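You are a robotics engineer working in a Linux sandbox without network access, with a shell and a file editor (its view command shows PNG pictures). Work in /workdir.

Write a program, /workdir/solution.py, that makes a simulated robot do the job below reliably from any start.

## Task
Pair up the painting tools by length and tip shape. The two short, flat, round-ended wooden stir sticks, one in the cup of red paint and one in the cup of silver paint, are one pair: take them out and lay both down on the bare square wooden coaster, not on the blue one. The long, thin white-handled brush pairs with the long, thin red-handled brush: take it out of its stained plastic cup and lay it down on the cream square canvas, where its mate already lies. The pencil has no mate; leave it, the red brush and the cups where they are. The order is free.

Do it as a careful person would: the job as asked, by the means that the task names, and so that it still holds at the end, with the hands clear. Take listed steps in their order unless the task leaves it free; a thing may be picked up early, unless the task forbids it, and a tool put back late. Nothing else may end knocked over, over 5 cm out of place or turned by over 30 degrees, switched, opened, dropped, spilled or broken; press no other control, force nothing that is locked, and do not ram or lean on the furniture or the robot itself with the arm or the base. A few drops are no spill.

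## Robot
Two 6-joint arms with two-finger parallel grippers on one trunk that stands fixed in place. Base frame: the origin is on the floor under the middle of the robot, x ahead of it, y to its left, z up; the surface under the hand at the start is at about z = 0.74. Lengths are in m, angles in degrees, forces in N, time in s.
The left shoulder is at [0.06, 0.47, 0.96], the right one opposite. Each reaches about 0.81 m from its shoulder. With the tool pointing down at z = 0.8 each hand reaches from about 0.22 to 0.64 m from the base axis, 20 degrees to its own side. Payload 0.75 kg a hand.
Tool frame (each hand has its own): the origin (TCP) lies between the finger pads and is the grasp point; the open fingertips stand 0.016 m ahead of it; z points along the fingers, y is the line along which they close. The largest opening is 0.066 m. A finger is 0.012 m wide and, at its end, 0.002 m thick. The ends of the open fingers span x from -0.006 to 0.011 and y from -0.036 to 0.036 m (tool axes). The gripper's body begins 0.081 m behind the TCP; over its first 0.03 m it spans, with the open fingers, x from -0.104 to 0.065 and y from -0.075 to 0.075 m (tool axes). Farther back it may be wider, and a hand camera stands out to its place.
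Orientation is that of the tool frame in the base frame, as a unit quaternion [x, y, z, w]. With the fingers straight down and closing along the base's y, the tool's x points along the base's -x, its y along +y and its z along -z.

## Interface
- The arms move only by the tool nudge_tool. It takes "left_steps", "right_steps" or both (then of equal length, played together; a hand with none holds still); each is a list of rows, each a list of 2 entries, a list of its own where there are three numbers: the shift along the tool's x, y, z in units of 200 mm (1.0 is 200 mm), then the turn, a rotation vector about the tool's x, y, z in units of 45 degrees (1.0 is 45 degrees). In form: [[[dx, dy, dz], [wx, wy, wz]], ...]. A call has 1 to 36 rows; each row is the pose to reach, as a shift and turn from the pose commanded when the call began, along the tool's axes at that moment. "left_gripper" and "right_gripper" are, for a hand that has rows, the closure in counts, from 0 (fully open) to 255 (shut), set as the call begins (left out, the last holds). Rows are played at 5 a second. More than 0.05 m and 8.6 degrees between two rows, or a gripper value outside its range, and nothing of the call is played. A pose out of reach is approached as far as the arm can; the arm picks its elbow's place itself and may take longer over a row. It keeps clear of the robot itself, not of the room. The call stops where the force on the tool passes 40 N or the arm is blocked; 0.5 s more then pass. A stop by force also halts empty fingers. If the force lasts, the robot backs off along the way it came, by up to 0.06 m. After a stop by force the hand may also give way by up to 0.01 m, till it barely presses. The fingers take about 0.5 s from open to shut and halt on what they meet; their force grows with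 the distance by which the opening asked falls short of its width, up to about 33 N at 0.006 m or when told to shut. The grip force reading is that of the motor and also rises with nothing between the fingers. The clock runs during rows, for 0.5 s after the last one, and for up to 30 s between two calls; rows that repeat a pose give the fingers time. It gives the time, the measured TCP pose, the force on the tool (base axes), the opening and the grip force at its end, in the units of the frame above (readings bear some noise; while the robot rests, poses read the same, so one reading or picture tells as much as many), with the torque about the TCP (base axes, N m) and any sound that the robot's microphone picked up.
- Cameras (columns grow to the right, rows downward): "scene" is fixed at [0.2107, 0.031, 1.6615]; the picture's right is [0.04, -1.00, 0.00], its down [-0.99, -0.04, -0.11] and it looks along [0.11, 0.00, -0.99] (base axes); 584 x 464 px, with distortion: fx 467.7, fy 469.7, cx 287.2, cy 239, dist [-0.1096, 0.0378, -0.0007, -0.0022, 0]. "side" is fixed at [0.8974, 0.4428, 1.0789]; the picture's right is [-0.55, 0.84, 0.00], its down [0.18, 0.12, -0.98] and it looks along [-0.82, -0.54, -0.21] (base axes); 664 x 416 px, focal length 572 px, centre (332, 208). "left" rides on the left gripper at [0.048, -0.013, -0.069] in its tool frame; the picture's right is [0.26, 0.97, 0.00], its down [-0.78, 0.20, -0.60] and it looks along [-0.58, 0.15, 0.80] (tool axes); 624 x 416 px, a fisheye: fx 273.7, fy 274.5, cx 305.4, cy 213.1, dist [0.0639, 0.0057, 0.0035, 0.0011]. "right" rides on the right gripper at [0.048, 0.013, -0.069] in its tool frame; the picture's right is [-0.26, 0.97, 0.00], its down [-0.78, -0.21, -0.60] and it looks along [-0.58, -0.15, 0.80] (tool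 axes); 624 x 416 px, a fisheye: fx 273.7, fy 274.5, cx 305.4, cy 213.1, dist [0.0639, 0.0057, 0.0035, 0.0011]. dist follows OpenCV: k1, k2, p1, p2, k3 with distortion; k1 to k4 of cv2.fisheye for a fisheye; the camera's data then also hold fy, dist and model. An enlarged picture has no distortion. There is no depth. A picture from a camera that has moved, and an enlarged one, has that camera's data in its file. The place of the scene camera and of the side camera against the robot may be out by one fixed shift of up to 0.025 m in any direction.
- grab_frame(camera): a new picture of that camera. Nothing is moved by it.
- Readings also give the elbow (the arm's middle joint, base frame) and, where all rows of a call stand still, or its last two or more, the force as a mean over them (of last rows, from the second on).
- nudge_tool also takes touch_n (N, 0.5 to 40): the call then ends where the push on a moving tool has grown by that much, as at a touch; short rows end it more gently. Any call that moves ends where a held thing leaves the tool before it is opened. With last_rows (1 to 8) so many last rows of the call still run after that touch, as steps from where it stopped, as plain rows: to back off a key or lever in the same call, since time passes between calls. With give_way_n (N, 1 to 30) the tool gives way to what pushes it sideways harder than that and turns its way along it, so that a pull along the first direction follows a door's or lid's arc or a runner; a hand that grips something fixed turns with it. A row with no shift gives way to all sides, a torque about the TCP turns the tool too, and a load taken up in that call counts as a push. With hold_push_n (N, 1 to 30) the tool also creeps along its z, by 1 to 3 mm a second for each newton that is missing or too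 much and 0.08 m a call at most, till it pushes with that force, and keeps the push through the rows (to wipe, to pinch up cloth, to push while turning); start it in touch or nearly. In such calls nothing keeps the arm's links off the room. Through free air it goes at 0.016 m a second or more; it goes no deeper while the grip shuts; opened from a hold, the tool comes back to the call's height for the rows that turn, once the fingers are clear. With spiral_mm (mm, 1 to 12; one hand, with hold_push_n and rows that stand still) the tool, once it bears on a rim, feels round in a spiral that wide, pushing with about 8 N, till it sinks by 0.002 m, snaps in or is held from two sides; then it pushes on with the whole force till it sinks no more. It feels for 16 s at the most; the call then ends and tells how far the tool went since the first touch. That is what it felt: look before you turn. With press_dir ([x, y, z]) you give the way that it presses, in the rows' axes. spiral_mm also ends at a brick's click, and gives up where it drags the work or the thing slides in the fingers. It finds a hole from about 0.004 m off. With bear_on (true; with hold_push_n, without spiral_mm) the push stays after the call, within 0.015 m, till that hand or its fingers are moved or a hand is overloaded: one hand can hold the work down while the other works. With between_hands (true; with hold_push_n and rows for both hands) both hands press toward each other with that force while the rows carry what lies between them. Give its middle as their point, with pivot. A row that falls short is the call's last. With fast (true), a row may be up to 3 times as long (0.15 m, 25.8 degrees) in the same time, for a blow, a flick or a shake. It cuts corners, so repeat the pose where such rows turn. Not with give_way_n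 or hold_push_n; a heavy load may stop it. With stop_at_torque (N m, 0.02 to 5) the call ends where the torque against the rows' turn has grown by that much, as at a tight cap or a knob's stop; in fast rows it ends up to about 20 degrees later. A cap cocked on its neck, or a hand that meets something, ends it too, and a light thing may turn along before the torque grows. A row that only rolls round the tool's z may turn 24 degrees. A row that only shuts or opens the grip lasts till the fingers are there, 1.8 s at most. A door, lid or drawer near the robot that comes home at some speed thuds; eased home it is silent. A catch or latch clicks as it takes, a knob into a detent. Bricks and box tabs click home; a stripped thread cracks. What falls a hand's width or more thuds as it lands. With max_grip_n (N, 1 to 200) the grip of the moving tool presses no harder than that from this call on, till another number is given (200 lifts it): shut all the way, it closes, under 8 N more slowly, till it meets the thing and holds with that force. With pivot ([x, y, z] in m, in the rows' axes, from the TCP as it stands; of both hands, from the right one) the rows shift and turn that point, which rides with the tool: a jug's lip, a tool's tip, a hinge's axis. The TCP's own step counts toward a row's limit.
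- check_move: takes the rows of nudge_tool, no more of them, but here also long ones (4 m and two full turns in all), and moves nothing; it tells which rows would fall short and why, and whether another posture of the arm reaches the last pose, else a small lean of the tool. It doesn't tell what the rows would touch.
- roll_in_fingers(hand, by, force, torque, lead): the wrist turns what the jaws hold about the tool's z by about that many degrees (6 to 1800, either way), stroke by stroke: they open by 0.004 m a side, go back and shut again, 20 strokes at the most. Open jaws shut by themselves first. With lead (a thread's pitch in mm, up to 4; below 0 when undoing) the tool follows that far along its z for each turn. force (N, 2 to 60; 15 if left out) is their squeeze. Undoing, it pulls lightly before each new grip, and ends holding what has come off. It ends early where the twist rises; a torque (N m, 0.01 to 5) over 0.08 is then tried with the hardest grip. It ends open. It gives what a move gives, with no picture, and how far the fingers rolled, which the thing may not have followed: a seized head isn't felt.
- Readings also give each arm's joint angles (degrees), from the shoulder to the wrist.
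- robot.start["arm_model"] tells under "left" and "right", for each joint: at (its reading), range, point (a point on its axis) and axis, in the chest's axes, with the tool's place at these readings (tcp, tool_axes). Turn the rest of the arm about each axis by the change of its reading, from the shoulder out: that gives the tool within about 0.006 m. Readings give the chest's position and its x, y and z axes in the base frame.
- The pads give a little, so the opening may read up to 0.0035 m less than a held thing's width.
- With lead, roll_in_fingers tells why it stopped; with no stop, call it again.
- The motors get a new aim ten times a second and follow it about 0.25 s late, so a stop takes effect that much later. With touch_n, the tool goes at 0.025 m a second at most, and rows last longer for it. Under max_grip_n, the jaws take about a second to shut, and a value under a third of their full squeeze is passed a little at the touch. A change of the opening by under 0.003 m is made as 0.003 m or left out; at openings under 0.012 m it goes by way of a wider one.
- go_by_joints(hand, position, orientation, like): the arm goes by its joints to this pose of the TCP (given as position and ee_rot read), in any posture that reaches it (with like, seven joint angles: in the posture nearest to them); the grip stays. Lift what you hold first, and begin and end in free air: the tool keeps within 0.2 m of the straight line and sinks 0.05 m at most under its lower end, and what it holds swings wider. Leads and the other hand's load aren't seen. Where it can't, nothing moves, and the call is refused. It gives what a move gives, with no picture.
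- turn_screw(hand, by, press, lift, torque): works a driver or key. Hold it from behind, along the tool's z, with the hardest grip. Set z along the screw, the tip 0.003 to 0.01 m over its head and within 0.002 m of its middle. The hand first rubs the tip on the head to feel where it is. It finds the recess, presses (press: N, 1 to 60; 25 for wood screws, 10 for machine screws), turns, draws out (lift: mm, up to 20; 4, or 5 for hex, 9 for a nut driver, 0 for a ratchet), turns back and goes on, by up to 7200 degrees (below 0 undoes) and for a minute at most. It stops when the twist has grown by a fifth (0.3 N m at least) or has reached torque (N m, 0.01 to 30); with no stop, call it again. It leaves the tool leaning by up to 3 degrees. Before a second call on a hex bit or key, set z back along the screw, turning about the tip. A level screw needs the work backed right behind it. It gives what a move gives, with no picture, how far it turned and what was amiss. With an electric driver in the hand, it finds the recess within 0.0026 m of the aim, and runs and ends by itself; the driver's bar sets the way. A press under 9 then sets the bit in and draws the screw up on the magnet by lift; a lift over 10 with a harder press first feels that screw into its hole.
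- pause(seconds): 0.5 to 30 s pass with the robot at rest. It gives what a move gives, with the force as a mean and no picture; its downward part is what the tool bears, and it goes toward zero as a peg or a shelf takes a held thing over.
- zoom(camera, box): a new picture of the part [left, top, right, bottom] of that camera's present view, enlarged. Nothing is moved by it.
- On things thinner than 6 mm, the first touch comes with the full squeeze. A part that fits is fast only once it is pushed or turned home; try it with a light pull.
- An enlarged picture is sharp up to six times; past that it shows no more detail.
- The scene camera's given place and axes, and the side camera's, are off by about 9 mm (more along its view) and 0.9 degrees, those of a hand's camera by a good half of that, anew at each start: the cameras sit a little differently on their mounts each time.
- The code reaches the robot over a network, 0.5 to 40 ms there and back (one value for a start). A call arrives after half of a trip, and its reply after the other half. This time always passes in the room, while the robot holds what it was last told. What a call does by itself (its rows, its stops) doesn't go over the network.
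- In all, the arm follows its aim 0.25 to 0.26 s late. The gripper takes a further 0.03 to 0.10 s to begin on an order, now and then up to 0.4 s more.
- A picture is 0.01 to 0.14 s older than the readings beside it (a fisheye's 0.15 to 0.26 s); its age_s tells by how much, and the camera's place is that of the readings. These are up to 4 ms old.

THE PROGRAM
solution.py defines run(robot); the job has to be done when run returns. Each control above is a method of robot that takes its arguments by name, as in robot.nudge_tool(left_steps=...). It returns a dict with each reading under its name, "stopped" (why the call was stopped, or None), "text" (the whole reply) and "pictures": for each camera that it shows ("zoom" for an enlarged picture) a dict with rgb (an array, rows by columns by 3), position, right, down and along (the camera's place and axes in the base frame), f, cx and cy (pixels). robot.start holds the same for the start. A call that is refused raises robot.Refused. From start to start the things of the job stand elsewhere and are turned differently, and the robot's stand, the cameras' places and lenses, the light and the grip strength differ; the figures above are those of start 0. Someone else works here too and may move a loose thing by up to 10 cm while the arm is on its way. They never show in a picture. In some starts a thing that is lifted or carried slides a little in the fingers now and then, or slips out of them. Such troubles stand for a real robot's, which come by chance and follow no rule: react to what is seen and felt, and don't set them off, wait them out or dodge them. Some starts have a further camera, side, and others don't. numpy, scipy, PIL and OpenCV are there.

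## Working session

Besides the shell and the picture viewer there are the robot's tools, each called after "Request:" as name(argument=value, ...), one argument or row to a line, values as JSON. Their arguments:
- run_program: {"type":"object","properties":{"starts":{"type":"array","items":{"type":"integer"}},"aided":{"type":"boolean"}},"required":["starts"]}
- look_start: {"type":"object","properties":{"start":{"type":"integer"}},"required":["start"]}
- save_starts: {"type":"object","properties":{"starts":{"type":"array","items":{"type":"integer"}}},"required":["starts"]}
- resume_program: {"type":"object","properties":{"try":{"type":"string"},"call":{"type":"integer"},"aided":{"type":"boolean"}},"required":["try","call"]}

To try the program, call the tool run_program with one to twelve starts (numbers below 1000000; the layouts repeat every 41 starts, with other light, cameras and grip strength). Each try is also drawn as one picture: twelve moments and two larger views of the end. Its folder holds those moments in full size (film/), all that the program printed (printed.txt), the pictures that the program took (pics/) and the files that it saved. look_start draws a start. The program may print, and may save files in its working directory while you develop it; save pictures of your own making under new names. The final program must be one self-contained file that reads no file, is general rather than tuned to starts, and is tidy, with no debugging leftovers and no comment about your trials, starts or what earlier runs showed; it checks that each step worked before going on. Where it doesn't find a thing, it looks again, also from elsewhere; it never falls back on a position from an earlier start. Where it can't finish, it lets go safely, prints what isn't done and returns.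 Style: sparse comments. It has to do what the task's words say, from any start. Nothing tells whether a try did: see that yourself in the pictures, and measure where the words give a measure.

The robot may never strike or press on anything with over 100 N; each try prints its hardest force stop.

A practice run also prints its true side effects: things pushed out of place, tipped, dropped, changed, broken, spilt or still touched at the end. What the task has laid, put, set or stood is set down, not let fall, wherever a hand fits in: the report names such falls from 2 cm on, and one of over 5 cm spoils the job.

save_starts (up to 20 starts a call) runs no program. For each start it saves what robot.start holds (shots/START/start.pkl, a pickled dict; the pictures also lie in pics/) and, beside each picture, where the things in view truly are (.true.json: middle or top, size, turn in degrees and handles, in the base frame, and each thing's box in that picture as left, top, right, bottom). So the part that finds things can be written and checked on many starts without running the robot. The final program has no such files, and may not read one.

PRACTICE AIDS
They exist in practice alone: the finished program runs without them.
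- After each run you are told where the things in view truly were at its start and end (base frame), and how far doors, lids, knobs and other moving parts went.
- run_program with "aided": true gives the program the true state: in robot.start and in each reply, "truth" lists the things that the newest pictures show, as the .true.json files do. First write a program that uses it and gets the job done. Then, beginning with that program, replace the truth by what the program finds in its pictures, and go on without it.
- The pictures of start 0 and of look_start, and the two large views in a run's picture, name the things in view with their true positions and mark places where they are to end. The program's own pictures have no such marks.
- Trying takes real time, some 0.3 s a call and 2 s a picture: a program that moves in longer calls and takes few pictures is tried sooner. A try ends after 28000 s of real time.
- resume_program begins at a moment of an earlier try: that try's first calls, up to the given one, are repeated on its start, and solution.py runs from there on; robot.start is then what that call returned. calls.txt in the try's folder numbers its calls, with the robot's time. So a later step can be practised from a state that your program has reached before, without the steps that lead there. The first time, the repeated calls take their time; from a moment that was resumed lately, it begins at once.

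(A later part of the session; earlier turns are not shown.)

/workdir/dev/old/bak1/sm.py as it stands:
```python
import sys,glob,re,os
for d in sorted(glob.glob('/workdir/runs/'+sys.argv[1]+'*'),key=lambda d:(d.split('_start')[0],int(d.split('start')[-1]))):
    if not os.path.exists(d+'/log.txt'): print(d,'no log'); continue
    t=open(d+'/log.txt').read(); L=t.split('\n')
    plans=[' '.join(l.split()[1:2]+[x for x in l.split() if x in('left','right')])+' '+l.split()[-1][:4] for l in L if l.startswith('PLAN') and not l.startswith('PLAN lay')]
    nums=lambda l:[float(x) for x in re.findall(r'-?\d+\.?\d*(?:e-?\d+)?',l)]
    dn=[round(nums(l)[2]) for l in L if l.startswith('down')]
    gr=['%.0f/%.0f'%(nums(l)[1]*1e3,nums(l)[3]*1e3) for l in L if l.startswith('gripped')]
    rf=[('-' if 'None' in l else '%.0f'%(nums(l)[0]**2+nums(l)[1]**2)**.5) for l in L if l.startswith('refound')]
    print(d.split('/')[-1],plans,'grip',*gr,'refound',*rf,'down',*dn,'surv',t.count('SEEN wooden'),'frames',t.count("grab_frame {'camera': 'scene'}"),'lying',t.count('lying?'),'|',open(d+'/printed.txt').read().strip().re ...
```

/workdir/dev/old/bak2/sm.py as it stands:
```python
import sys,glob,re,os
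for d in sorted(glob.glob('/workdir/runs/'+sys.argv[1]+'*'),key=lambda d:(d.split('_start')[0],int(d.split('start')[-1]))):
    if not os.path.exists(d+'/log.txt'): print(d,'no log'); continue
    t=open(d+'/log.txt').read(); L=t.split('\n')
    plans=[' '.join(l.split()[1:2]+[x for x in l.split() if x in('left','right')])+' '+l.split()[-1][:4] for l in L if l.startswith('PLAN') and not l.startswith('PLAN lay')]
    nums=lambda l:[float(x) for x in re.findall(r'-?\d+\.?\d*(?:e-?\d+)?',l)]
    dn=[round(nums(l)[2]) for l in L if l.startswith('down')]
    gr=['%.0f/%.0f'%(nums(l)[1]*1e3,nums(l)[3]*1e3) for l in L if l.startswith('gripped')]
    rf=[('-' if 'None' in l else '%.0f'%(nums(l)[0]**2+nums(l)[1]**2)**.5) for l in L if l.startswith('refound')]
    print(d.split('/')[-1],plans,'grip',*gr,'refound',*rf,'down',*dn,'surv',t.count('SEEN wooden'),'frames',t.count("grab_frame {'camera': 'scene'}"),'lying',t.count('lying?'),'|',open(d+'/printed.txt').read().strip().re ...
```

```bash
cd /workdir; python3 dev/sm.py 043 v
```

```text
043_start2 surv 4 frames 4 
   white l 70/50/0.0/0.0/0.028 c0.57 g5.5/44/2 rf22 dn-3 
   silver r 50/20/0.0/0.0/0.028 c2.86 g5.2/17/-7 rf20 dn1 
   red r 42/20/0.0/0.0/0.028 c2.24 g8.1/19/-0 rf13 dn-0
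043_start10 surv 4 frames 4 
   white l 66/50/0.0/0.0/0.028 c0.71 g5.0/51/-0 rf9 dn-4 
   silver r 58/20/0.0/0.0/0.028 c0.41 g6.7/22/2 rf12 dn2 
   red l 58/20/0.0/0.0/0.028 c1.02 g7.0/20/2 rf14 dn1
043_start14 surv 6 frames 8 
   white l 70/50/0.0/0.0/0.028 c0.65 g5.7/51/3 rf33 dn-4 
   silver r 58/20/0.0/0.0/0.028 c1.84 g8.8/26/6 rf5 dn2 
   red r 34/20/0.0/0.0/0.028 c4.28 
   red l 56/14/0/0.0/0.028 c11.3 g5.9/9/-6 rf10 dn-2 
   red r 34/20/0.0/0.0/0.028 c3.79 g1.0/17/5 rf14 dn-2
043_start27 surv 6 frames 8 
   white l 62/50/0.0/0.0/0.028 c0.86 g5.8/53/0 rf4 dn-3 
   silver r 54/20/0.0/0.0/0.028 c1.88 
   silver r 54/20/0.0/0.0/0.028 c1.55 g0.7/22/4 rf14 dn1 
   silver NOPLAN(50) 
   red r 46/20/0.0/0.0/0.028 c12.9 g5.4/12/-11 rf8 dn2
043_start82 surv 4 frames 4 
   white l 62/50/0.0/0.0/0.028 c0.45 g6.4/49/7 rf13 dn-8 
   silver r 62/20/0.0/0.0/0.028 c0.71 g6.4/23/-0 rf5 dn2 
   red l 66/20/0.0/0.0/0.028 c0.61 g7.4/26/6 rf11 dn5
```

```bash
cd /workdir && ls dev runs | tail -80 && wc -l dev/*.py && cat dev/build.sh && python3 dev/sm.py 043 v
```

```text
021_start44
021_start46
021_start47
021_start48
021_start49
021_start50
021_start51
022_start2
023_start2
023_start21
023_start27
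023_start3
023_start7
023_start9
024_start52
024_start53
024_start55
024_start56
024_start57
024_start58
024_start59
024_start60
024_start61
024_start62
024_start63
024_start64
031_start135
031_start137
031_start206
032_start106
032_start126
032_start137
032_start148
032_start206
032_start87
033_start105
033_start111
033_start124
033_start146
033_start177
033_start192
033_start206
033_start210
033_start217
033_start65
034_start102
034_start103
034_start128
034_start134
034_start174
034_start187
034_start189
034_start224
034_start83
034_start93
035_start10
035_start14
035_start19
035_start5
036_start66
036_start67
036_start68
036_start69
036_start70
036_start82
036_start84
036_start85
036_start86
036_start88
037_start82
038_start82
039_start82
040_start82
041_start82
042_start82
043_start10
043_start14
043_start2
043_start27
043_start82
    13 dev/base0.py
    64 dev/dbg.py
    34 dev/dims.py
    29 dev/drops.py
    63 dev/exp2.py
    82 dev/exp3.py
    46 dev/exp6.py
   319 dev/find.py
    20 dev/fing.py
    47 dev/fing2.py
   466 dev/fit.py
    17 dev/flips.py
   187 dev/geom.py
     8 dev/hov.py
    10 dev/hovs.py
    66 dev/ident.py
   465 dev/job.py
    17 dev/mont.py
   263 dev/plan.py
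    16 dev/rolls.py
    18 dev/sm.py
    24 dev/sq_stats.py
    26 dev/st_stats.py
    14 dev/stat.py
     4 dev/sub.py
     4 dev/sv.py
    43 dev/t_cups.py
    21 dev/t_down.py
    17 dev/t_edge.py
    40 dev/t_first.py
    34 dev/t_fit.py
    26 dev/t_hov2.py
    43 dev/t_hov3.py
    11 dev/t_hov4.py
    35 dev/t_hover.py
    11 dev/t_laid.py
    33 dev/t_lay.py
    23 dev/t_lib.py
    22 dev/t_off.py
    38 dev/t_plan.py
    18 dev/t_roll.py
    34 dev/t_rough.py
    21 dev/t_scene.py
    12 dev/t_seek.py
     5 dev/v.py
  2809 total
#!/bin/bash
# build.sh dev [extra.py]  |  build.sh final
cd /workdir
if [ "$1" = final ]; then cat dev/{geom,fit,find,plan,job}.py | grep -vE '^\s*(LOG|KEEP|SURVEY|TRUTH)\(' > solution.py
else cat dev/{geom,fit,find,plan,job}.py $2 dev/dbg.py > solution.py; fi
python3 -m py_compile solution.py && wc -l solution.py; rm -rf __pycache__
043_start2 surv 4 frames 4 
   white l 70/50/0.0/0.0/0.028 c0.57 g5.5/44/2 rf22 dn-3 
   silver r 50/20/0.0/0.0/0.028 c2.86 g5.2/17/-7 rf20 dn1 
   red r 42/20/0.0/0.0/0.028 c2.24 g8.1/19/-0 rf13 dn-0
043_start10 surv 4 frames 4 
   white l 66/50/0.0/0.0/0.028 c0.71 g5.0/51/-0 rf9 dn-4 
   silver r 58/20/0.0/0.0/0.028 c0.41 g6.7/22/2 rf12 dn2 
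   red l 58/20/0.0/0.0/0.028 c1.02 g7.0/20/2 rf14 dn1
043_start14 surv 6 frames 8 
   white l 70/50/0.0/0.0/0.028 c0.65 g5.7/51/3 rf33 dn-4 
   silver r 58/20/0.0/0.0/0.028 c1.84 g8.8/26/6 rf5 dn2 
   red r 34/20/0.0/0.0/0.028 c4.28 
   red l 56/14/0/0.0/0.028 c11.3 g5.9/9/-6 rf10 dn-2 
   red r 34/20/0.0/0.0/0.028 c3.79 g1.0/17/5 rf14 dn-2
043_start27 surv 6 frames 8 
   white l 62/50/0.0/0.0/0.028 c0.86 g5.8/53/0 rf4 dn-3 
   silver r 54/20/0.0/0.0/0.028 c1.88 
   silver r 54/20/0.0/0.0/0.028 c1.55 g0.7/22/4 rf14 dn1 
   silver NOPLAN(50) 
   red r 46/20/0.0/0.0/0.028 c12.9 g5.4/12/-11 rf8 dn2
043_start82 surv 4 frames 4 
   white l 62/50/0.0/0.0/0.028 c0.45 g6.4/49/7 rf13 dn-8 
   silver r 62/20/0.0/0.0/0.028 c0.71 g6.4/23/-0 rf5 dn2 
   red l 66/20/0.0/0.0/0.028 c0.61 g7.4/26/6 rf11 dn5
```

```bash
cd /workdir && cat dev/geom.py dev/fit.py
```

```text
"""Lays the two stir sticks on the wooden coaster and the white brush on the canvas."""
import contextlib
import copy
from collections import namedtuple
from functools import lru_cache, partial
from itertools import chain
from operator import itemgetter

import cv2
import numpy as np
from scipy import ndimage
from scipy.spatial import cKDTree
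from scipy.spatial.transform import Rotation

UP = np.array([0.0, 0.0, 1.0])
TABLE = 0.74
OPEN = 0.066
FINGER_TIP = 0.016


def unit(v):
    v = np.asarray(v, float)
    return v / np.maximum(np.linalg.norm(v, axis=-1, keepdims=True), 1e-12)


def heading(degrees):
    a = np.radians(degrees)
    return np.stack([np.cos(a), np.sin(a), 0.0 * a], -1)


def bearing(v):
    return float(np.degrees(np.arctan2(v[1], v[0])))


def wrap(degrees, period=360.0):
    return (degrees + period / 2) % period - period / 2


def turn(vector):
    return Rotation.from_rotvec(vector).as_matrix()


def turn_vector(matrix):
    return Rotation.from_matrix(matrix).as_rotvec()


def levelling(normal):
    """The smallest turn that sets normal upright."""
    axis = np.cross(normal, UP)
    return turn(unit(axis) * np.arctan2(np.linalg.norm(axis), normal[2]))


def lattice(xs, ys, zs):
    return np.array([(x, y, z) for x in xs for y in ys for z in zs])


def main_axis(points):
    return np.linalg.svd((points - points.mean(0)) * [1, 1, 0], full_matrices=False)[2][0]


def ramp(value, zero, one):
    return np.clip((value - zero) / (one - zero), 0.0, 1.0)


def tool_axes(azimuth, tilt):
    """Fingers down, the hand facing azimuth, then swung forward by tilt."""
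    f, t = heading(azimuth), np.radians(tilt)
    z = f * np.sin(t) - UP * np.cos(t)
    x = -f * np.cos(t) - UP * np.sin(t)
    return np.column_stack([x, np.cross(z, x), z])


class View:
    """A picture with its camera model."""

    def __init__(self, picture):
        self.rgb = np.asarray(picture["rgb"], np.float32)
        self.h, self.w = self.rgb.shape[:2]
        self.origin = np.array(picture["position"], float)
        u, _, vt = np.linalg.svd(np.column_stack([picture[k] for k in ("right", "down", "along")]))
        self.axes = u @ vt
        self.f = np.array([picture["f"], picture.get("fy", picture["f"])], float)
        self.c = np.array([picture["cx"], picture["cy"]], float)
        self.fisheye = picture.get("model") == "fisheye"
        self.dist = None if picture.get("dist") is None else np.array(picture["dist"], float)

    def project(self, points):
        q = (np.asarray(points, float) - self.origin) @ self.axes
        k = self.dist
        if self.fisheye:
            r = np.maximum(np.hypot(q[..., 0], q[..., 1]), 1e-9)
            a = np.arctan2(r, q[..., 2])
            s = np.minimum(a * a, 3.0)
            xy = q[..., :2] * (a * (1 + s * (k[0] + s * (k[1] + s * (k[2] + s * k[3])))) / r)[..., None]
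        else:
            xy = q[..., :2] / np.maximum(q[..., 2:], 1e-4)
            if k is not None:
                x, y = xy[..., 0], xy[..., 1]
                s = np.minimum(x * x + y * y, 2.0)
                g = 1 + s * (k[0] + s * (k[1] + s * k[4]))
                xy = np.stack([x * g + 2 * k[2] * x * y + k[3] * (s + 2 * x * x),
                               y * g + k[2] * (s + 2 * y * y) + 2 * k[3] * x * y], -1)
        return xy * self.f + self.c

    def at_height(self, point, z):
        """Where the line of sight through point meets the level z."""
        return self.origin + (point - self.origin) * (z - self.origin[2]) / (point[2] - self.origin[2])

    def inside(self, pixels, margin=1.0):
        x, y = pixels[..., 0], pixels[..., 1]
        return (x >= margin) & (y >= margin) & (x <= self.w - 1 - margin) & (y <= self.h - 1 - margin)


def sample(image, pixels):
    shape = pixels.shape[:-1]
    flat = np.clip(pixels.reshape(-1, 2), -1e4, 1e4).astype(np.float32)
    count = len(flat)
    flat = np.resize(flat, (-(-count // 512), 512, 2))
    out = cv2.remap(image, flat, None, cv2.INTER_LINEAR, borderMode=cv2.BORDER_REPLICATE)
    return out.reshape((-1,) + image.shape[2:])[:count].reshape(shape + image.shape[2:])


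class Reach:
    """Closed-form joint angles of one arm, elbow up."""

    def __init__(self, model, chest):
        points = np.array(model["point"], float) + chest
        self.shoulder = points[1]
        upper, fore = points[3] - points[1], points[5] - points[3]
        self.upper, self.fore = np.linalg.norm(upper), np.linalg.norm(fore)
        self.span = self.upper + self.fore - 0.004
        self.hand = np.linalg.norm(np.array(model["tcp"]) + chest - points[5])
        self.crank = model["at"][3] - np.degrees(np.arccos(unit(upper) @ unit(fore)))
        self.limits = np.array(model["range"], float)[[1, 3, 4, 5, 6]]

    def solve(self, p, axes):
        """Gives the joint angles from the shoulder's pitch on, the elbow and the wrist."""
        wrist = p - self.hand * axes[:, 2]
        w = wrist - self.shoulder
        cosine = (w @ w - self.upper ** 2 - self.fore ** 2) / (2 * self.upper * self.fore)
        bend = np.arccos(np.clip(cosine, -1, 1))
        a1 = np.arctan2(np.hypot(w[0], w[1]), w[2]) - np.arctan2(
            self.fore * np.sin(bend), self.upper + self.fore * np.cos(bend))
        out = unit([w[0], w[1], 0.0])
        side = np.array([-out[1], out[0], 0.0])
        along = out * np.sin(a1 + bend) + UP * np.cos(a1 + bend)
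        under = out * np.cos(a1 + bend) - UP * np.sin(a1 + bend)
        z = axes[:, 2]
        twist = np.arctan2(z @ side, z @ under)
        hinge = side * np.cos(twist) - under * np.sin(twist)
        angles = np.degrees([a1, bend, twist, np.arccos(np.clip(z @ along, -1, 1)),
                             np.arctan2(hinge @ axes[:, 0], hinge @ axes[:, 1])])
        angles += [-self.crank, self.crank, 0, 0, 0]
        return angles, self.shoulder + self.upper * (out * np.sin(a1) + UP * np.cos(a1)), wrist

    def margin(self, q, wrist):
        """Degrees left to the nearest joint limit or straight wrist; 1.5 mm of reach count as one."""
        room = np.minimum(q - self.limits[:, 0], self.limits[:, 1] - q)
        return min(room[0] * 2, *room[1:], q[3] - 4, 1 + (self.span - np.linalg.norm(wrist - self.shoulder)) / 0.0015)

    def ease(self, p, axes):
        """Draws a pose in toward the shoulder, at its height, until it is within reach."""
        w = p - self.hand * axes[:, 2] - self.shoulder
        farthest = np.sqrt(max(self.span ** 2 - w[2] ** 2, 0.01))
        up, out, _ = self.upper * heading(self.limits[0, 1] + self.crank - 0.5)
        if w[2] < up * self.span / self.upper:
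            farthest = min(farthest, out + np.sqrt(max(self.fore ** 2 - (w[2] - up) ** 2, 0.0)))
        return p - unit(w * [1, 1, 0]) * max(np.hypot(w[0], w[1]) - farthest, 0.0), axes

    def split(self, p, axes):
        """Orientation as a swing from straight down and a heading counted from the arm's plane."""
        z = axes[:, 2]
        swing = np.cross(-UP, z)
        swing = unit(swing) * np.arctan2(np.linalg.norm(swing), -z[2])
        facing = bearing(-(turn(-swing) @ axes)[:, 0])
        plane = bearing(p - self.hand * z - self.shoulder)
        return swing, plane + wrap(facing - plane)

    def path(self, p0, axes0, p1, axes1, step=0.03, angle=7.0):
        s0, h0 = self.split(p0, axes0)
        s1, h1 = self.split(p1, axes1)
        if np.linalg.norm(turn_vector(axes0.T @ axes1)) < 0.3:
            h1 = h0 + wrap(h1 - h0)
        swept = abs(h1 - h0) + np.degrees(np.linalg.norm(s1 - s0))
        n = int(max(1, np.ceil(np.linalg.norm(p1 - p0) / step), np.ceil(swept / angle)))
        return [(p0 + (p1 - p0) * t, turn(s0 + (s1 - s0) * t) @ tool_axes(h0 + (h1 - h0) * t, 0))
                for t in np.arange(1, n + 1) / n]


def balanced(rgb):
    """Colours relative to the white table cover."""
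    pixels = rgb[::3, ::3].reshape(-1, 3)
    dim = pixels.min(1)
    bright = pixels[dim >= 0.75 * np.percentile(dim, 93)]
    return (rgb / np.maximum(np.median(bright, 0), 1.0)).astype(np.float32)


def tints(image):
    """Brightness, red over green and green over blue."""
    total = image.sum(-1) / 3 + 0.05
    return image.mean(-1), (image[..., 0] - image[..., 1]) / total, (image[..., 1] - image[..., 2]) / total


def wooden(image):
    light, red, yellow = tints(image)
    brown = (ramp(red + yellow, 0.12, 0.22) * ramp(yellow - 0.35 * red, 0.0, 0.06)
             * ramp(red - 0.15 * yellow, -0.02, 0.03) * ramp(light, 0.12, 0.22))
    overexposed = ramp(image[..., 0], 0.95, 0.99) * ramp(yellow, 0.04, 0.1)
    return np.maximum(brown, overexposed)


def tan(image):
    """Wood, even where glare washes it out."""
    light, red, yellow = tints(image)
    washed = ramp(red + yellow, 0.06, 0.12) * ramp(yellow - 0.35 * red, -0.01, 0.015) * ramp(light, 0.6, 0.75)
    return np.maximum(wooden(image), washed)


def reddish(image):
    light, red, yellow = tints(image)
    return ramp(red - np.abs(yellow), 0.15, 0.45) * ramp(light, 0.04, 0.1)


def neutral(image):
    _, red, yellow = tints(image)
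    return ramp(np.abs(red) + np.abs(yellow), 0.26, 0.14)


def pale(image):
    return neutral(image) * ramp(image.mean(-1), 0.45, 0.65)


def silvery(image):
    light, red, yellow = tints(image)
    dull_or_blue = np.maximum(ramp(light, 0.92, 0.8), ramp(red + yellow, -0.03, -0.08))
    return neutral(image) * dull_or_blue * ramp(light, 0.12, 0.22) * ramp(red + yellow, 0.2, 0.08)


def sooty(image):
    return ramp(image.max(-1), 0.7, 0.4) * (1 - reddish(image))


def purple(image):
    _, red, yellow = tints(image)
    return ramp(np.minimum(red, -yellow), 0.0, 0.08) * (1 - reddish(image))


def grain_of(gx, gy, faint):
    """Edge directions as doubled angles, with strong and weak edges counting alike."""
    xx, yy, xy = (gx ** 2).sum(2), (gy ** 2).sum(2), (gx * gy).sum(2)
    return np.dstack([xx - yy, 2 * xy]) / (xx + yy + faint ** 2)[..., None]


def grain_along(tangents):
    return np.stack([tangents[..., 1] ** 2 - tangents[..., 0] ** 2, -2 * tangents[..., 0] * tangents[..., 1]], -1)


class Edges:
    """The edges of a view, and outlines fitted to them."""

    def __init__(self, view, hidden=None, faint=0.022):
        self.view, self.faint = view, faint
        self.sharp = balanced(view.rgb)
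        self.image = cv2.GaussianBlur(self.sharp, (0, 0), 1.0)
        self.hidden = np.zeros((view.h, view.w), np.float32) if hidden is None else hidden.astype(np.float32)
        self.gx = cv2.Sobel(self.image, cv2.CV_32F, 1, 0) / 8
        self.gy = cv2.Sobel(self.image, cv2.CV_32F, 0, 1) / 8
        self.grain = grain_of(self.gx, self.gy, faint) * (1 - self.hidden)[..., None]
        self.changed = np.ones_like(self.hidden)

    def trace(self, points, tangents):
        p = self.view.project(points)
        return p, unit(self.view.project(points + 2e-4 * tangents) - p)

    def open_at(self, p):
        return self.view.inside(p, 3) & (sample(self.hidden, p) < 0.05)

    def shows(self, colour, points):
        """How much of what is seen at these points has this colour."""
        p = self.view.project(points)
        return share(np.where(self.open_at(p), colour(sample(self.image, p)), np.nan))

    def roughness(self, colour, points):
        """How speckled the picture is at those points that have this colour."""
        p = self.view.project(points)
        p = p[self.open_at(p) & (colour(sample(self.image, p)) > 0.5)]
        slopes = np.hypot(*(np.linalg.norm(sample(g, p), axis=-1) for g in (self.gx, self.gy))) if len(p) else 0.0
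        return float(np.median(slopes))

    def glares(self, points):
        """Where the picture is so overexposed that a white thing has no edge."""
        return sample(self.view.rgb, self.view.project(points)).min(-1) > 246

    def scan(self, shape, seeds, anchor, radius, keep=5, step=3):
        """Slides each seed across the picture. Gives the best seeds with their shifts."""
        view = self.view
        scale = view.f[0] / ((anchor - view.origin) @ view.axes[:, 2])
        n = int(np.clip(radius * scale, step, 240) / step)
        pad = 2 * n * step + step
        grain = np.pad(cv2.GaussianBlur(self.grain, (0, 0), step * 0.8), ((pad, pad), (pad, pad), (0, 0)))
        scores = np.zeros((len(seeds), 2 * n + 1, 2 * n + 1), np.float32)
        for score, x in zip(scores, seeds):
            points, tangents, weights = shape(x, view.origin)
            p, t = self.trace(points, tangents)
            near = view.inside(p, -n * step)
            for (u, v), (a, b) in zip(np.rint(p[near]).astype(int) + pad, (grain_along(t) * weights[:, None])[near]):
                patch = grain[v - n * step:v + n * step + 1:step, u - n * step:u + n * step + 1:step]
                score += patch[..., 0] * a + patch[..., 1] * b
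        best, which = scores.max(0), scores.argmax(0)
        rows, cols = np.nonzero(best == ndimage.maximum_filter(best, 5))
        return [(np.array(seeds[which[rows[k], cols[k]]], float),
                 view.axes[:, :2] @ [cols[k] - n, rows[k] - n] * step / scale)
                for k in np.argsort(-best[rows, cols])[:keep]]

    def rank(self, points, tangents, weights):
        """Scores many placements of one outline at once."""
        p, t = self.trace(points, tangents)
        match = (sample(cv2.GaussianBlur(self.grain, (0, 0), 2.5), p) * grain_along(t)).sum(-1)
        return (match * self.view.inside(p)) @ weights

    def nearest(self, p, t, radius):
        normal = np.column_stack([-t[:, 1], t[:, 0]])
        offsets = np.arange(-radius - 0.5, radius + 0.6, 0.5)
        line = p[:, None] + normal[:, None] * offsets[:, None]
        slope = sum(sample(self.gx, line + k * t[:, None]) * normal[:, None, :1]
                    + sample(self.gy, line + k * t[:, None]) * normal[:, None, 1:] for k in (-2.0, 0.0, 2.0)) / 3
        size = np.linalg.norm(slope, axis=2)
        before, here, after = size[:, :-2], size[:, 1:-1], size[:, 2:]
        merit = (here >= before) * (here > after) * here / (here + 2 * self.faint)
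        i, k = np.arange(len(p)), (merit * np.exp(-0.6 * (offsets[1:-1] / radius) ** 2)).argmax(1)
        fine = 0.25 * (before[i, k] - after[i, k]) / np.minimum(before[i, k] - 2 * here[i, k] + after[i, k], -1e-9)
        return normal, offsets[1:-1][k] + np.clip(fine, -0.5, 0.5), ramp(merit[i, k], 0.12, 0.4)

    def refine(self, shape, x, spread, radii=(9, 6, 4, 3, 2.5, 2.5)):
        """Gives the fitted parameters, a score and how well each point lies on an edge (nan if hidden)."""
        x, eye = np.array(x, float), self.view.origin
        for radius in radii:
            points, tangents, weights = shape(x, eye)
            p, t = self.trace(points, tangents)
            normal, offset, trust = self.nearest(p, t, radius)
            trust = trust * weights * self.open_at(p)
            jacobian = np.column_stack([((self.view.project(shape(x + d, eye)[0]) - p) * normal).sum(1) / 0.01
                                        for d in np.diag(spread * 0.01)])
            move, soft = np.zeros(len(x)), max(0.8, radius / 3.5)
< truncated lines 345-355 >
...eturn x, float(np.nansum(support * weights) - 0.5 * np.sum((x / spread) ** 2)), support


def share(support):
    seen = np.isfinite(support)
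    return float(support[seen].mean()) if seen.sum() >= 4 else 0.0


Surface = namedtuple("Surface", "name side top colour roughness")
COASTER = Surface("wooden coaster", 0.095, TABLE + 0.006, wooden, 0.02)
CANVAS = Surface("canvas", 0.2, TABLE + 0.036, pale, np.inf)

Cup = namedtuple("Cup", "radius height bead")
PAPER_CUP, PLASTIC_CUP = Cup(0.028, 0.055, 0.001), Cup(0.027, 0.06, 0.001)


class Stick:
    """The build of a tool, measured from its clean end, and how it leans in a cup."""

    flat, length, half_thick = True, 0.114, 0.001
    profile = ([0.0, 0.114], [0.00475, 0.00475])
    cup, tilt, middle, in_view = PAPER_CUP, 36.0, (0.0175, 0.051), 0.058
    grip, spacing, goal = 0.02, 0.026, COASTER
    clean, marked = np.linspace(0.004, 0.05, 12), np.linspace(0.08, 0.108, 12)

    def __init__(self, name, handle, mark, paint):
        self.name, self.handle, self.mark, self.paint = name, handle, mark, paint

    def outline(self, tip, axes, eye, length):
        """axes: x from the clean end toward the other, y across, z out of the upper face."""
        ends = [(tip, -1.0)] + ([(tip + axes[:, 0] * self.length, 1.0)] if length >= self.length and self.flat else [])
        s = np.linspace(0.005, min(length, self.length - 0.005), int(length / 0.0025))
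        half, wide = np.interp(s, *self.profile)[:, None], self.profile[1][0]
        spine = tip + s[:, None] * axes[:, 0]
        across = axes[:, 1] if self.flat else unit(np.cross(eye - tip, axes[:, 0]))
        points = [spine + across * half, spine - across * half]
        tangents = [np.tile(axes[:, 0], (2 * len(s), 1))]
        outward = [np.tile(across, (len(s), 1)), np.tile(-across, (len(s), 1))]
        a = np.radians(np.linspace(-66, 66, 7))[:, None]
        for end, sign in ends:
            out, deep = (sign * axes[:, 0], 0.0045) if self.flat else (unit(np.cross(eye - tip, across)), wide)
            points.append(end - sign * axes[:, 0] * deep + out * deep * np.cos(a) + across * wide * np.sin(a))
            tangents.append(unit(across * wide * np.cos(a) - out * deep * np.sin(a)))
            outward.append(out * wide * np.cos(a) + across * deep * np.sin(a))
        points, outward = np.vstack(points), np.vstack(outward)
        if self.flat:
            sight = unit(eye - points)
            lean = -(sight * unit(outward)).sum(1) * np.sign(sight @ axes[:, 2])
            points = points + np.clip(lean * 30, -1, 1)[:, None] * self.half_thick * axes[:, 2]
        return points, np.vstack(tangents), np.r_[np.ones(2 * len(s)), np.full(len(points) - 2 * len(s), 2.0)]


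class Brush(Stick):
    flat, length, half_thick = False, 0.16, 0.004
    profile = ([0.0, 0.01, 0.03, 0.05, 0.07, 0.09, 0.094, 0.148, 0.16],
               [0.0024, 0.0029, 0.0035, 0.0039, 0.004, 0.004, 0.0038, 0.0033, 0.001])
    cup, tilt, middle, in_view = PLASTIC_CUP, 30.0, (0.0253, 0.074), 0.116
    grip, spacing, goal = 0.05, 0.042, CANVAS
    clean, marked = np.linspace(0.008, 0.08, 12), np.r_[np.linspace(0.096, 0.114, 7), np.linspace(0.146, 0.153, 4)]


TOOLS = (Brush("white brush", pale, sooty, purple),
         Stick("silver stir stick", tan, silvery, sooty),
         Stick("red stir stick", tan, reddish, reddish))


class Rod:
    """Where a tool is: its clean end, its axes, its roll from them, and the middle of its cup's rim, if any."""

    def __init__(self, tool, tip, axes, roll=0.0, rim=None, upright=np.eye(3)):
        self.tool, self.tip, self.axes, self.roll, self.rim, self.upright = tool, tip, axes, roll, rim, upright
        self.standing = rim is not None
        self.middle = self.at(tool.length / 2)

    @staticmethod
    def through(tool, middle, azimuth, slope, roll=0.0, rim=None):
        axes = turn(UP * np.radians(azimuth)) @ turn([0.0, np.radians(slope), 0.0])
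        return Rod(tool, middle - axes[:, 0] * tool.length / 2, axes, roll, rim)

    @staticmethod
    def between(tool, tip, end):
        return Rod.through(tool, (tip + end) / 2, bearing(end - tip), np.degrees(np.arcsin(unit(tip - end)[2])))

    @staticmethod
    def leaning(tool, place, azimuth, roll=0.0):
        foot = np.r_[place[:2], TABLE]
        middle = foot - heading(azimuth) * tool.middle[0] + UP * tool.middle[1]
        return Rod.through(tool, middle, azimuth, 90 - tool.tilt, roll, foot + UP * tool.cup.height)

    def at(self, distance):
        return self.tip + np.multiply.outer(distance, self.axes[:, 0])

    def spine(self):
        return self.at(np.linspace(0, self.tool.length, 17))

    def extent(self):
        if not self.standing:
            return self.spine()
        return np.vstack([self.tip, self.rim + heading(np.arange(0, 360, 45)) * self.tool.cup.radius])

    def moved(self, x):
        pivot, spin = self.rim if self.standing else self.middle, turn(x[3:6])
        return Rod(self.tool, pivot + x[:3] + spin @ (self.tip - pivot), spin @ self.axes,
                   wrap(self.roll + x[6], np.pi), pivot + x[:3] if self.standing else None, spin @ self.upright)

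    def outline(self, eye):
        length = self.tool.in_view if self.standing else self.tool.length
        return self.tool.outline(self.tip, self.axes @ turn([self.roll, 0.0, 0.0]), eye, length)

    def shape(self, x, eye):
        rod = self.moved(x)
        points, tangents, weights = rod.outline(eye)
        if rod.standing:
            ring, along, ones = rim_outline(rod.rim + x[7:10], rod.upright, rod.tool.cup, x[10:12], eye)
            return np.vstack([points, ring]), np.vstack([tangents, along]), np.r_[weights, ones / 2]
        return points, tangents, weights

    def likeness(self, edges):
        """How well the colours along it suit the tool."""
        clean = edges.shows(self.tool.handle, self.at(self.tool.clean))
        marked = self.tool.marked[self.tool.marked < (self.tool.in_view if self.standing else np.inf)]
        if not len(marked):
            return clean
        return min(clean, edges.shows(self.tool.mark, self.at(marked)), 1 - self.stray_red(edges))

    def stray_red(self, edges):
        """Red where the tool has none, on it or past its painted end, marks the red brush."""
        line = self.spine()
        if self.tool.mark is reddish:
            line = self.at(np.r_[self.tool.clean, self.tool.length + np.linspace(0.006, 0.02, 6)])
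        return float(ramp(edges.shows(reddish, line), 0.08, 0.24))

    def runs_along(self, other):
        return (not self.standing and not other.standing and abs(self.axes[:, 0] @ other.axes[:, 0]) > 0.97
                and np.linalg.norm((other.spine() - self.middle)[:, :2], axis=1).min() < 0.025)


RIM_POINTS = 72


def rim_outline(centre, axes, cup, oval, eye):
    a = np.linspace(0, 2 * np.pi, RIM_POINTS // 2, endpoint=False)[:, None]
    ring = centre + (axes[:, 0] * np.cos(a) + axes[:, 1] * np.sin(a)) * (
        cup.radius + oval[0] * np.cos(2 * a) + oval[1] * np.sin(2 * a))
    along = axes[:, 1] * np.cos(a) - axes[:, 0] * np.sin(a)
    out = unit(np.cross(along, eye - ring)) * cup.bead
    return np.vstack([ring + out, ring - out]), np.vstack([along, along]), np.ones(RIM_POINTS)


def locate_rod(edges, rod, spread, angles):
    """Fits a tool, with its cup's rim, near where it is expected. Gives it and the support for the fit.

    A stick that has rolled in its cup is upset: it may show any roll, and sits less exactly on the rim.
    """
    eye, tool, angles = edges.view.origin, rod.tool, np.radians(np.broadcast_to(angles, 3))
    radius, upset = 2.2 * spread[0] + 0.1 * angles[0], abs(rod.roll) > 0.5
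    spread = np.r_[spread, angles, 1.0 if upset else 0.12 if tool.flat else 1e-3]
    starts = []
    if rod.standing:
        spread = np.r_[spread, [0.0045 if upset else 0.0015] * 3, 0.001, 0.001]
        spins = np.random.default_rng(0).normal(0, 1.3, (4000, 3)) * angles
        spins[:, 2] = wrap(spins[:, 2], 2 * np.pi)
        turns = Rotation.from_rotvec(spins).as_matrix().transpose(0, 2, 1)

        def rim(x, _):
            return rim_outline(rod.rim + x[:3], rod.upright, tool.cup, x[3:], eye)

        seeds = [np.r_[unit(rod.rim - eye) * d, 0, 0] for d in np.linspace(-0.7, 0.7, 7) * radius]
        for x, shift in edges.scan(rim, seeds, rod.rim, radius, keep=4):
            x[:3] += shift
            x = edges.refine(rim, x, np.r_[spread[:3] + 0.05 * angles[0], 0.001, 0.001], (6, 4, 3))[0]
            for roll in np.arange(-4, 4) * np.pi / 8 if upset else (0.0,):
                points, tangents, weights = rod.moved(np.r_[np.zeros(6), roll]).outline(eye)
                scores = edges.rank(rod.rim + x[:3] + (points - rod.rim) @ turns, tangents @ turns, weights)
                for k in np.argsort(0.3 * ((spins / angles) ** 2).sum(1) - scores)[:1 if upset else 2]:
                    oval = turn(-2 * UP * spins[k, 2])[:2, :2] @ x[3:]
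                    starts.append(np.r_[x[:3], spins[k], roll, np.zeros(3), oval])
    else:
        seeds = [np.r_[unit(rod.middle - eye) * d * spread[2], rod.axes[:, 1] * b * angles[0] + UP * a * angles[2], 0]
                 for d in (-1.5, 0.0, 1.5) for a in np.linspace(-2, 2, 9) for b in (-1.2, 0.0, 1.2)]
        for x, shift in edges.scan(rod.shape, seeds, rod.middle, radius, keep=8):
            x[:3] += shift
            starts.append(x)

    def merit(fit):
        return fit[1] + 25 * rod.moved(fit[0]).likeness(edges)

    best = max((edges.refine(rod.shape, x, spread) for x in starts), key=merit)
    if not rod.standing:
        # A lying tool's shadow has much the same outline, so the places to either side are tried too.
        across = np.r_[unit(np.cross(rod.moved(best[0]).axes[:, 0], eye - rod.middle)), np.zeros(4)]
        starts = [best[0] + across * d for d in (-0.009, -0.005, 0.005, 0.009)] + [np.zeros(7)]
        best = max([best] + [edges.refine(rod.shape, x, spread, (5, 4, 3, 2.5)) for x in starts], key=merit)
    x, _, support = best
    if rod.standing and tool.handle is pale:
        washed = edges.glares(rod.shape(x, eye)[0]) & (support < 0.5)
        support[np.flatnonzero(washed[:-RIM_POINTS])] = np.nan
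    LOG('  rod', tool.name, x[:3] * 1e3, np.degrees(x[3:7]), share(support[:-RIM_POINTS] if rod.standing else support), share(support[-RIM_POINTS:]) if rod.standing else '', 'like', rod.moved(x).likeness(edges))
    if rod.standing:
        return rod.moved(x), min(share(support[:-RIM_POINTS]), 1.6 * share(support[-RIM_POINTS:]))
    LOG('    ends', np.round([share(support[-14:-7]), share(support[-7:])], 2))
    ends = share(support[-14:]) + 0.15 if tool.flat else 1.0
    return rod.moved(x), min(share(support), ends, 1 - rod.moved(x).stray_red(edges))


class Square:
    """The coaster or the canvas, by the middle of its top."""

    def __init__(self, surface, centre, axes, marks=None):
        self.surface, self.centre, self.axes, self.marks = surface, centre, axes, marks or {}

    def place(self, local):
        return self.centre + local @ self.axes.T

    def local(self, points):
        return (points - self.centre) @ self.axes

    def covers(self, points, border=0.0):
        return np.abs(self.local(points)[..., :2]).max(-1) < self.surface.side / 2 + border

    def spread(self, part, count=7):
        steps = np.linspace(-0.5, 0.5, count) * part * self.surface.side
        return self.place(lattice(steps, steps, (0.0,)))

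    def load(self):
        """Points along the marked brush, which runs on past its marks at both ends."""
        local = np.vstack([*self.marks.values(), np.zeros((0, 3))])[::4]
        if len(local) > 2:
            local = np.vstack([local + main_axis(local) * d for d in (-0.05, 0.0, 0.05)])
        return self.place(local)

    def looks_right(self, edges, colour):
        inner = self.spread(0.8, 11)
        return edges.shows(colour, inner) > 0.55 and edges.roughness(colour, inner) < self.surface.roughness

    def moved(self, x):
        return Square(self.surface, self.centre + x[:3], turn(x[3:6]) @ self.axes, self.marks)

    def sides(self):
        outward = np.repeat(heading(np.arange(0, 360, 90)), 20, 0) @ self.axes.T
        tangents = np.cross(self.axes[:, 2], outward)
        steps = np.tile(np.linspace(-0.46, 0.46, 20), 4)[:, None]
        return self.centre + (outward / 2 + tangents * steps) * self.surface.side, tangents, outward

    def shape(self, x, eye):
        square = self.moved(x)
        points, tangents, outward = square.sides()
        facing = ((eye - self.centre) * outward).sum(1) > self.surface.side / 2
        drop = facing[:, None] * (self.surface.top - TABLE) * square.axes[:, 2]
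        return points - drop, tangents, np.ones(len(points))


FINGER_SECTIONS = [(0.005, 0.002, FINGER_TIP), (0.009, 0.0065, 0.001), (0.013, 0.011, -0.014), (0.017, 0.02, -0.028),
                   (0.021, 0.028, -0.042)]


def finger_hulls(gap):
    return np.array([np.vstack([lattice((-x, 0.0, x), side * (gap / 2 + np.array([0.0, y])), (z,))
                                for x, y, z in FINGER_SECTIONS]) for side in (-1, 1)])


def finger_mask(view, p, axes, gap):
    mask = np.zeros((view.h, view.w), np.uint8)
    for hull in finger_hulls(gap):
        pixels = np.clip(view.project(p + hull @ axes.T), -5e3, 5e3)
        cv2.fillConvexPoly(mask, cv2.convexHull(np.rint(pixels).astype(np.int32)), 1)
    return cv2.dilate(mask, np.ones((11, 11), np.uint8))


def fingertip_outline():
    points, tangents, y = [], [], OPEN / 2
    lines = (((0.005, y, FINGER_TIP), (-0.005, y, FINGER_TIP), 0.2, 5),
             ((0.005, y + 0.0008, FINGER_TIP), (0.0123, y + 0.01, -0.014), 0.05, 10),
             ((-0.005, y, FINGER_TIP), (-0.013, y + 0.0015, -0.014), 0.05, 10))
    for side in (-1, 1):
        for a, b, first, count in lines:
            a, b = np.multiply(a, (1, side, 1)), np.multiply(b, (1, side, 1))
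            points += [a + (b - a) * t for t in np.linspace(first, 0.8, count)]
            tangents += [unit(b - a)] * count
    return np.array(points), np.array(tangents)


def fit_mount(view, p, axes):
    """How a hand camera lies against its stated place, seen from the open fingers: a shift and a turn in tool axes."""
    points, tangents = fingertip_outline()
    eye = axes.T @ (view.origin - p)

    def shape(x, _):
        spin = turn(x[3:6])
        return p + ((points - eye - x[:3]) @ spin + eye) @ axes.T, tangents @ spin @ axes.T, np.ones(len(points))

    edges = Edges(view, faint=0.1)
    seeds = [np.r_[axes.T @ view.axes[:, 2] * d, np.zeros(3)] for d in np.arange(-0.021, 0.022, 0.003)]
    fits = []
    for x, shift in edges.scan(shape, seeds, p + axes[:, 2] * FINGER_TIP, 0.014, step=2):
        x[:3] -= axes.T @ shift
        fits.append(edges.refine(shape, x, np.repeat([0.006, 0.007], 3), (5, 4, 3, 2.5, 2.5)))
    x, _, support = max(fits, key=itemgetter(1))
    return x, min(share(half) for half in np.split(support, 2))
```

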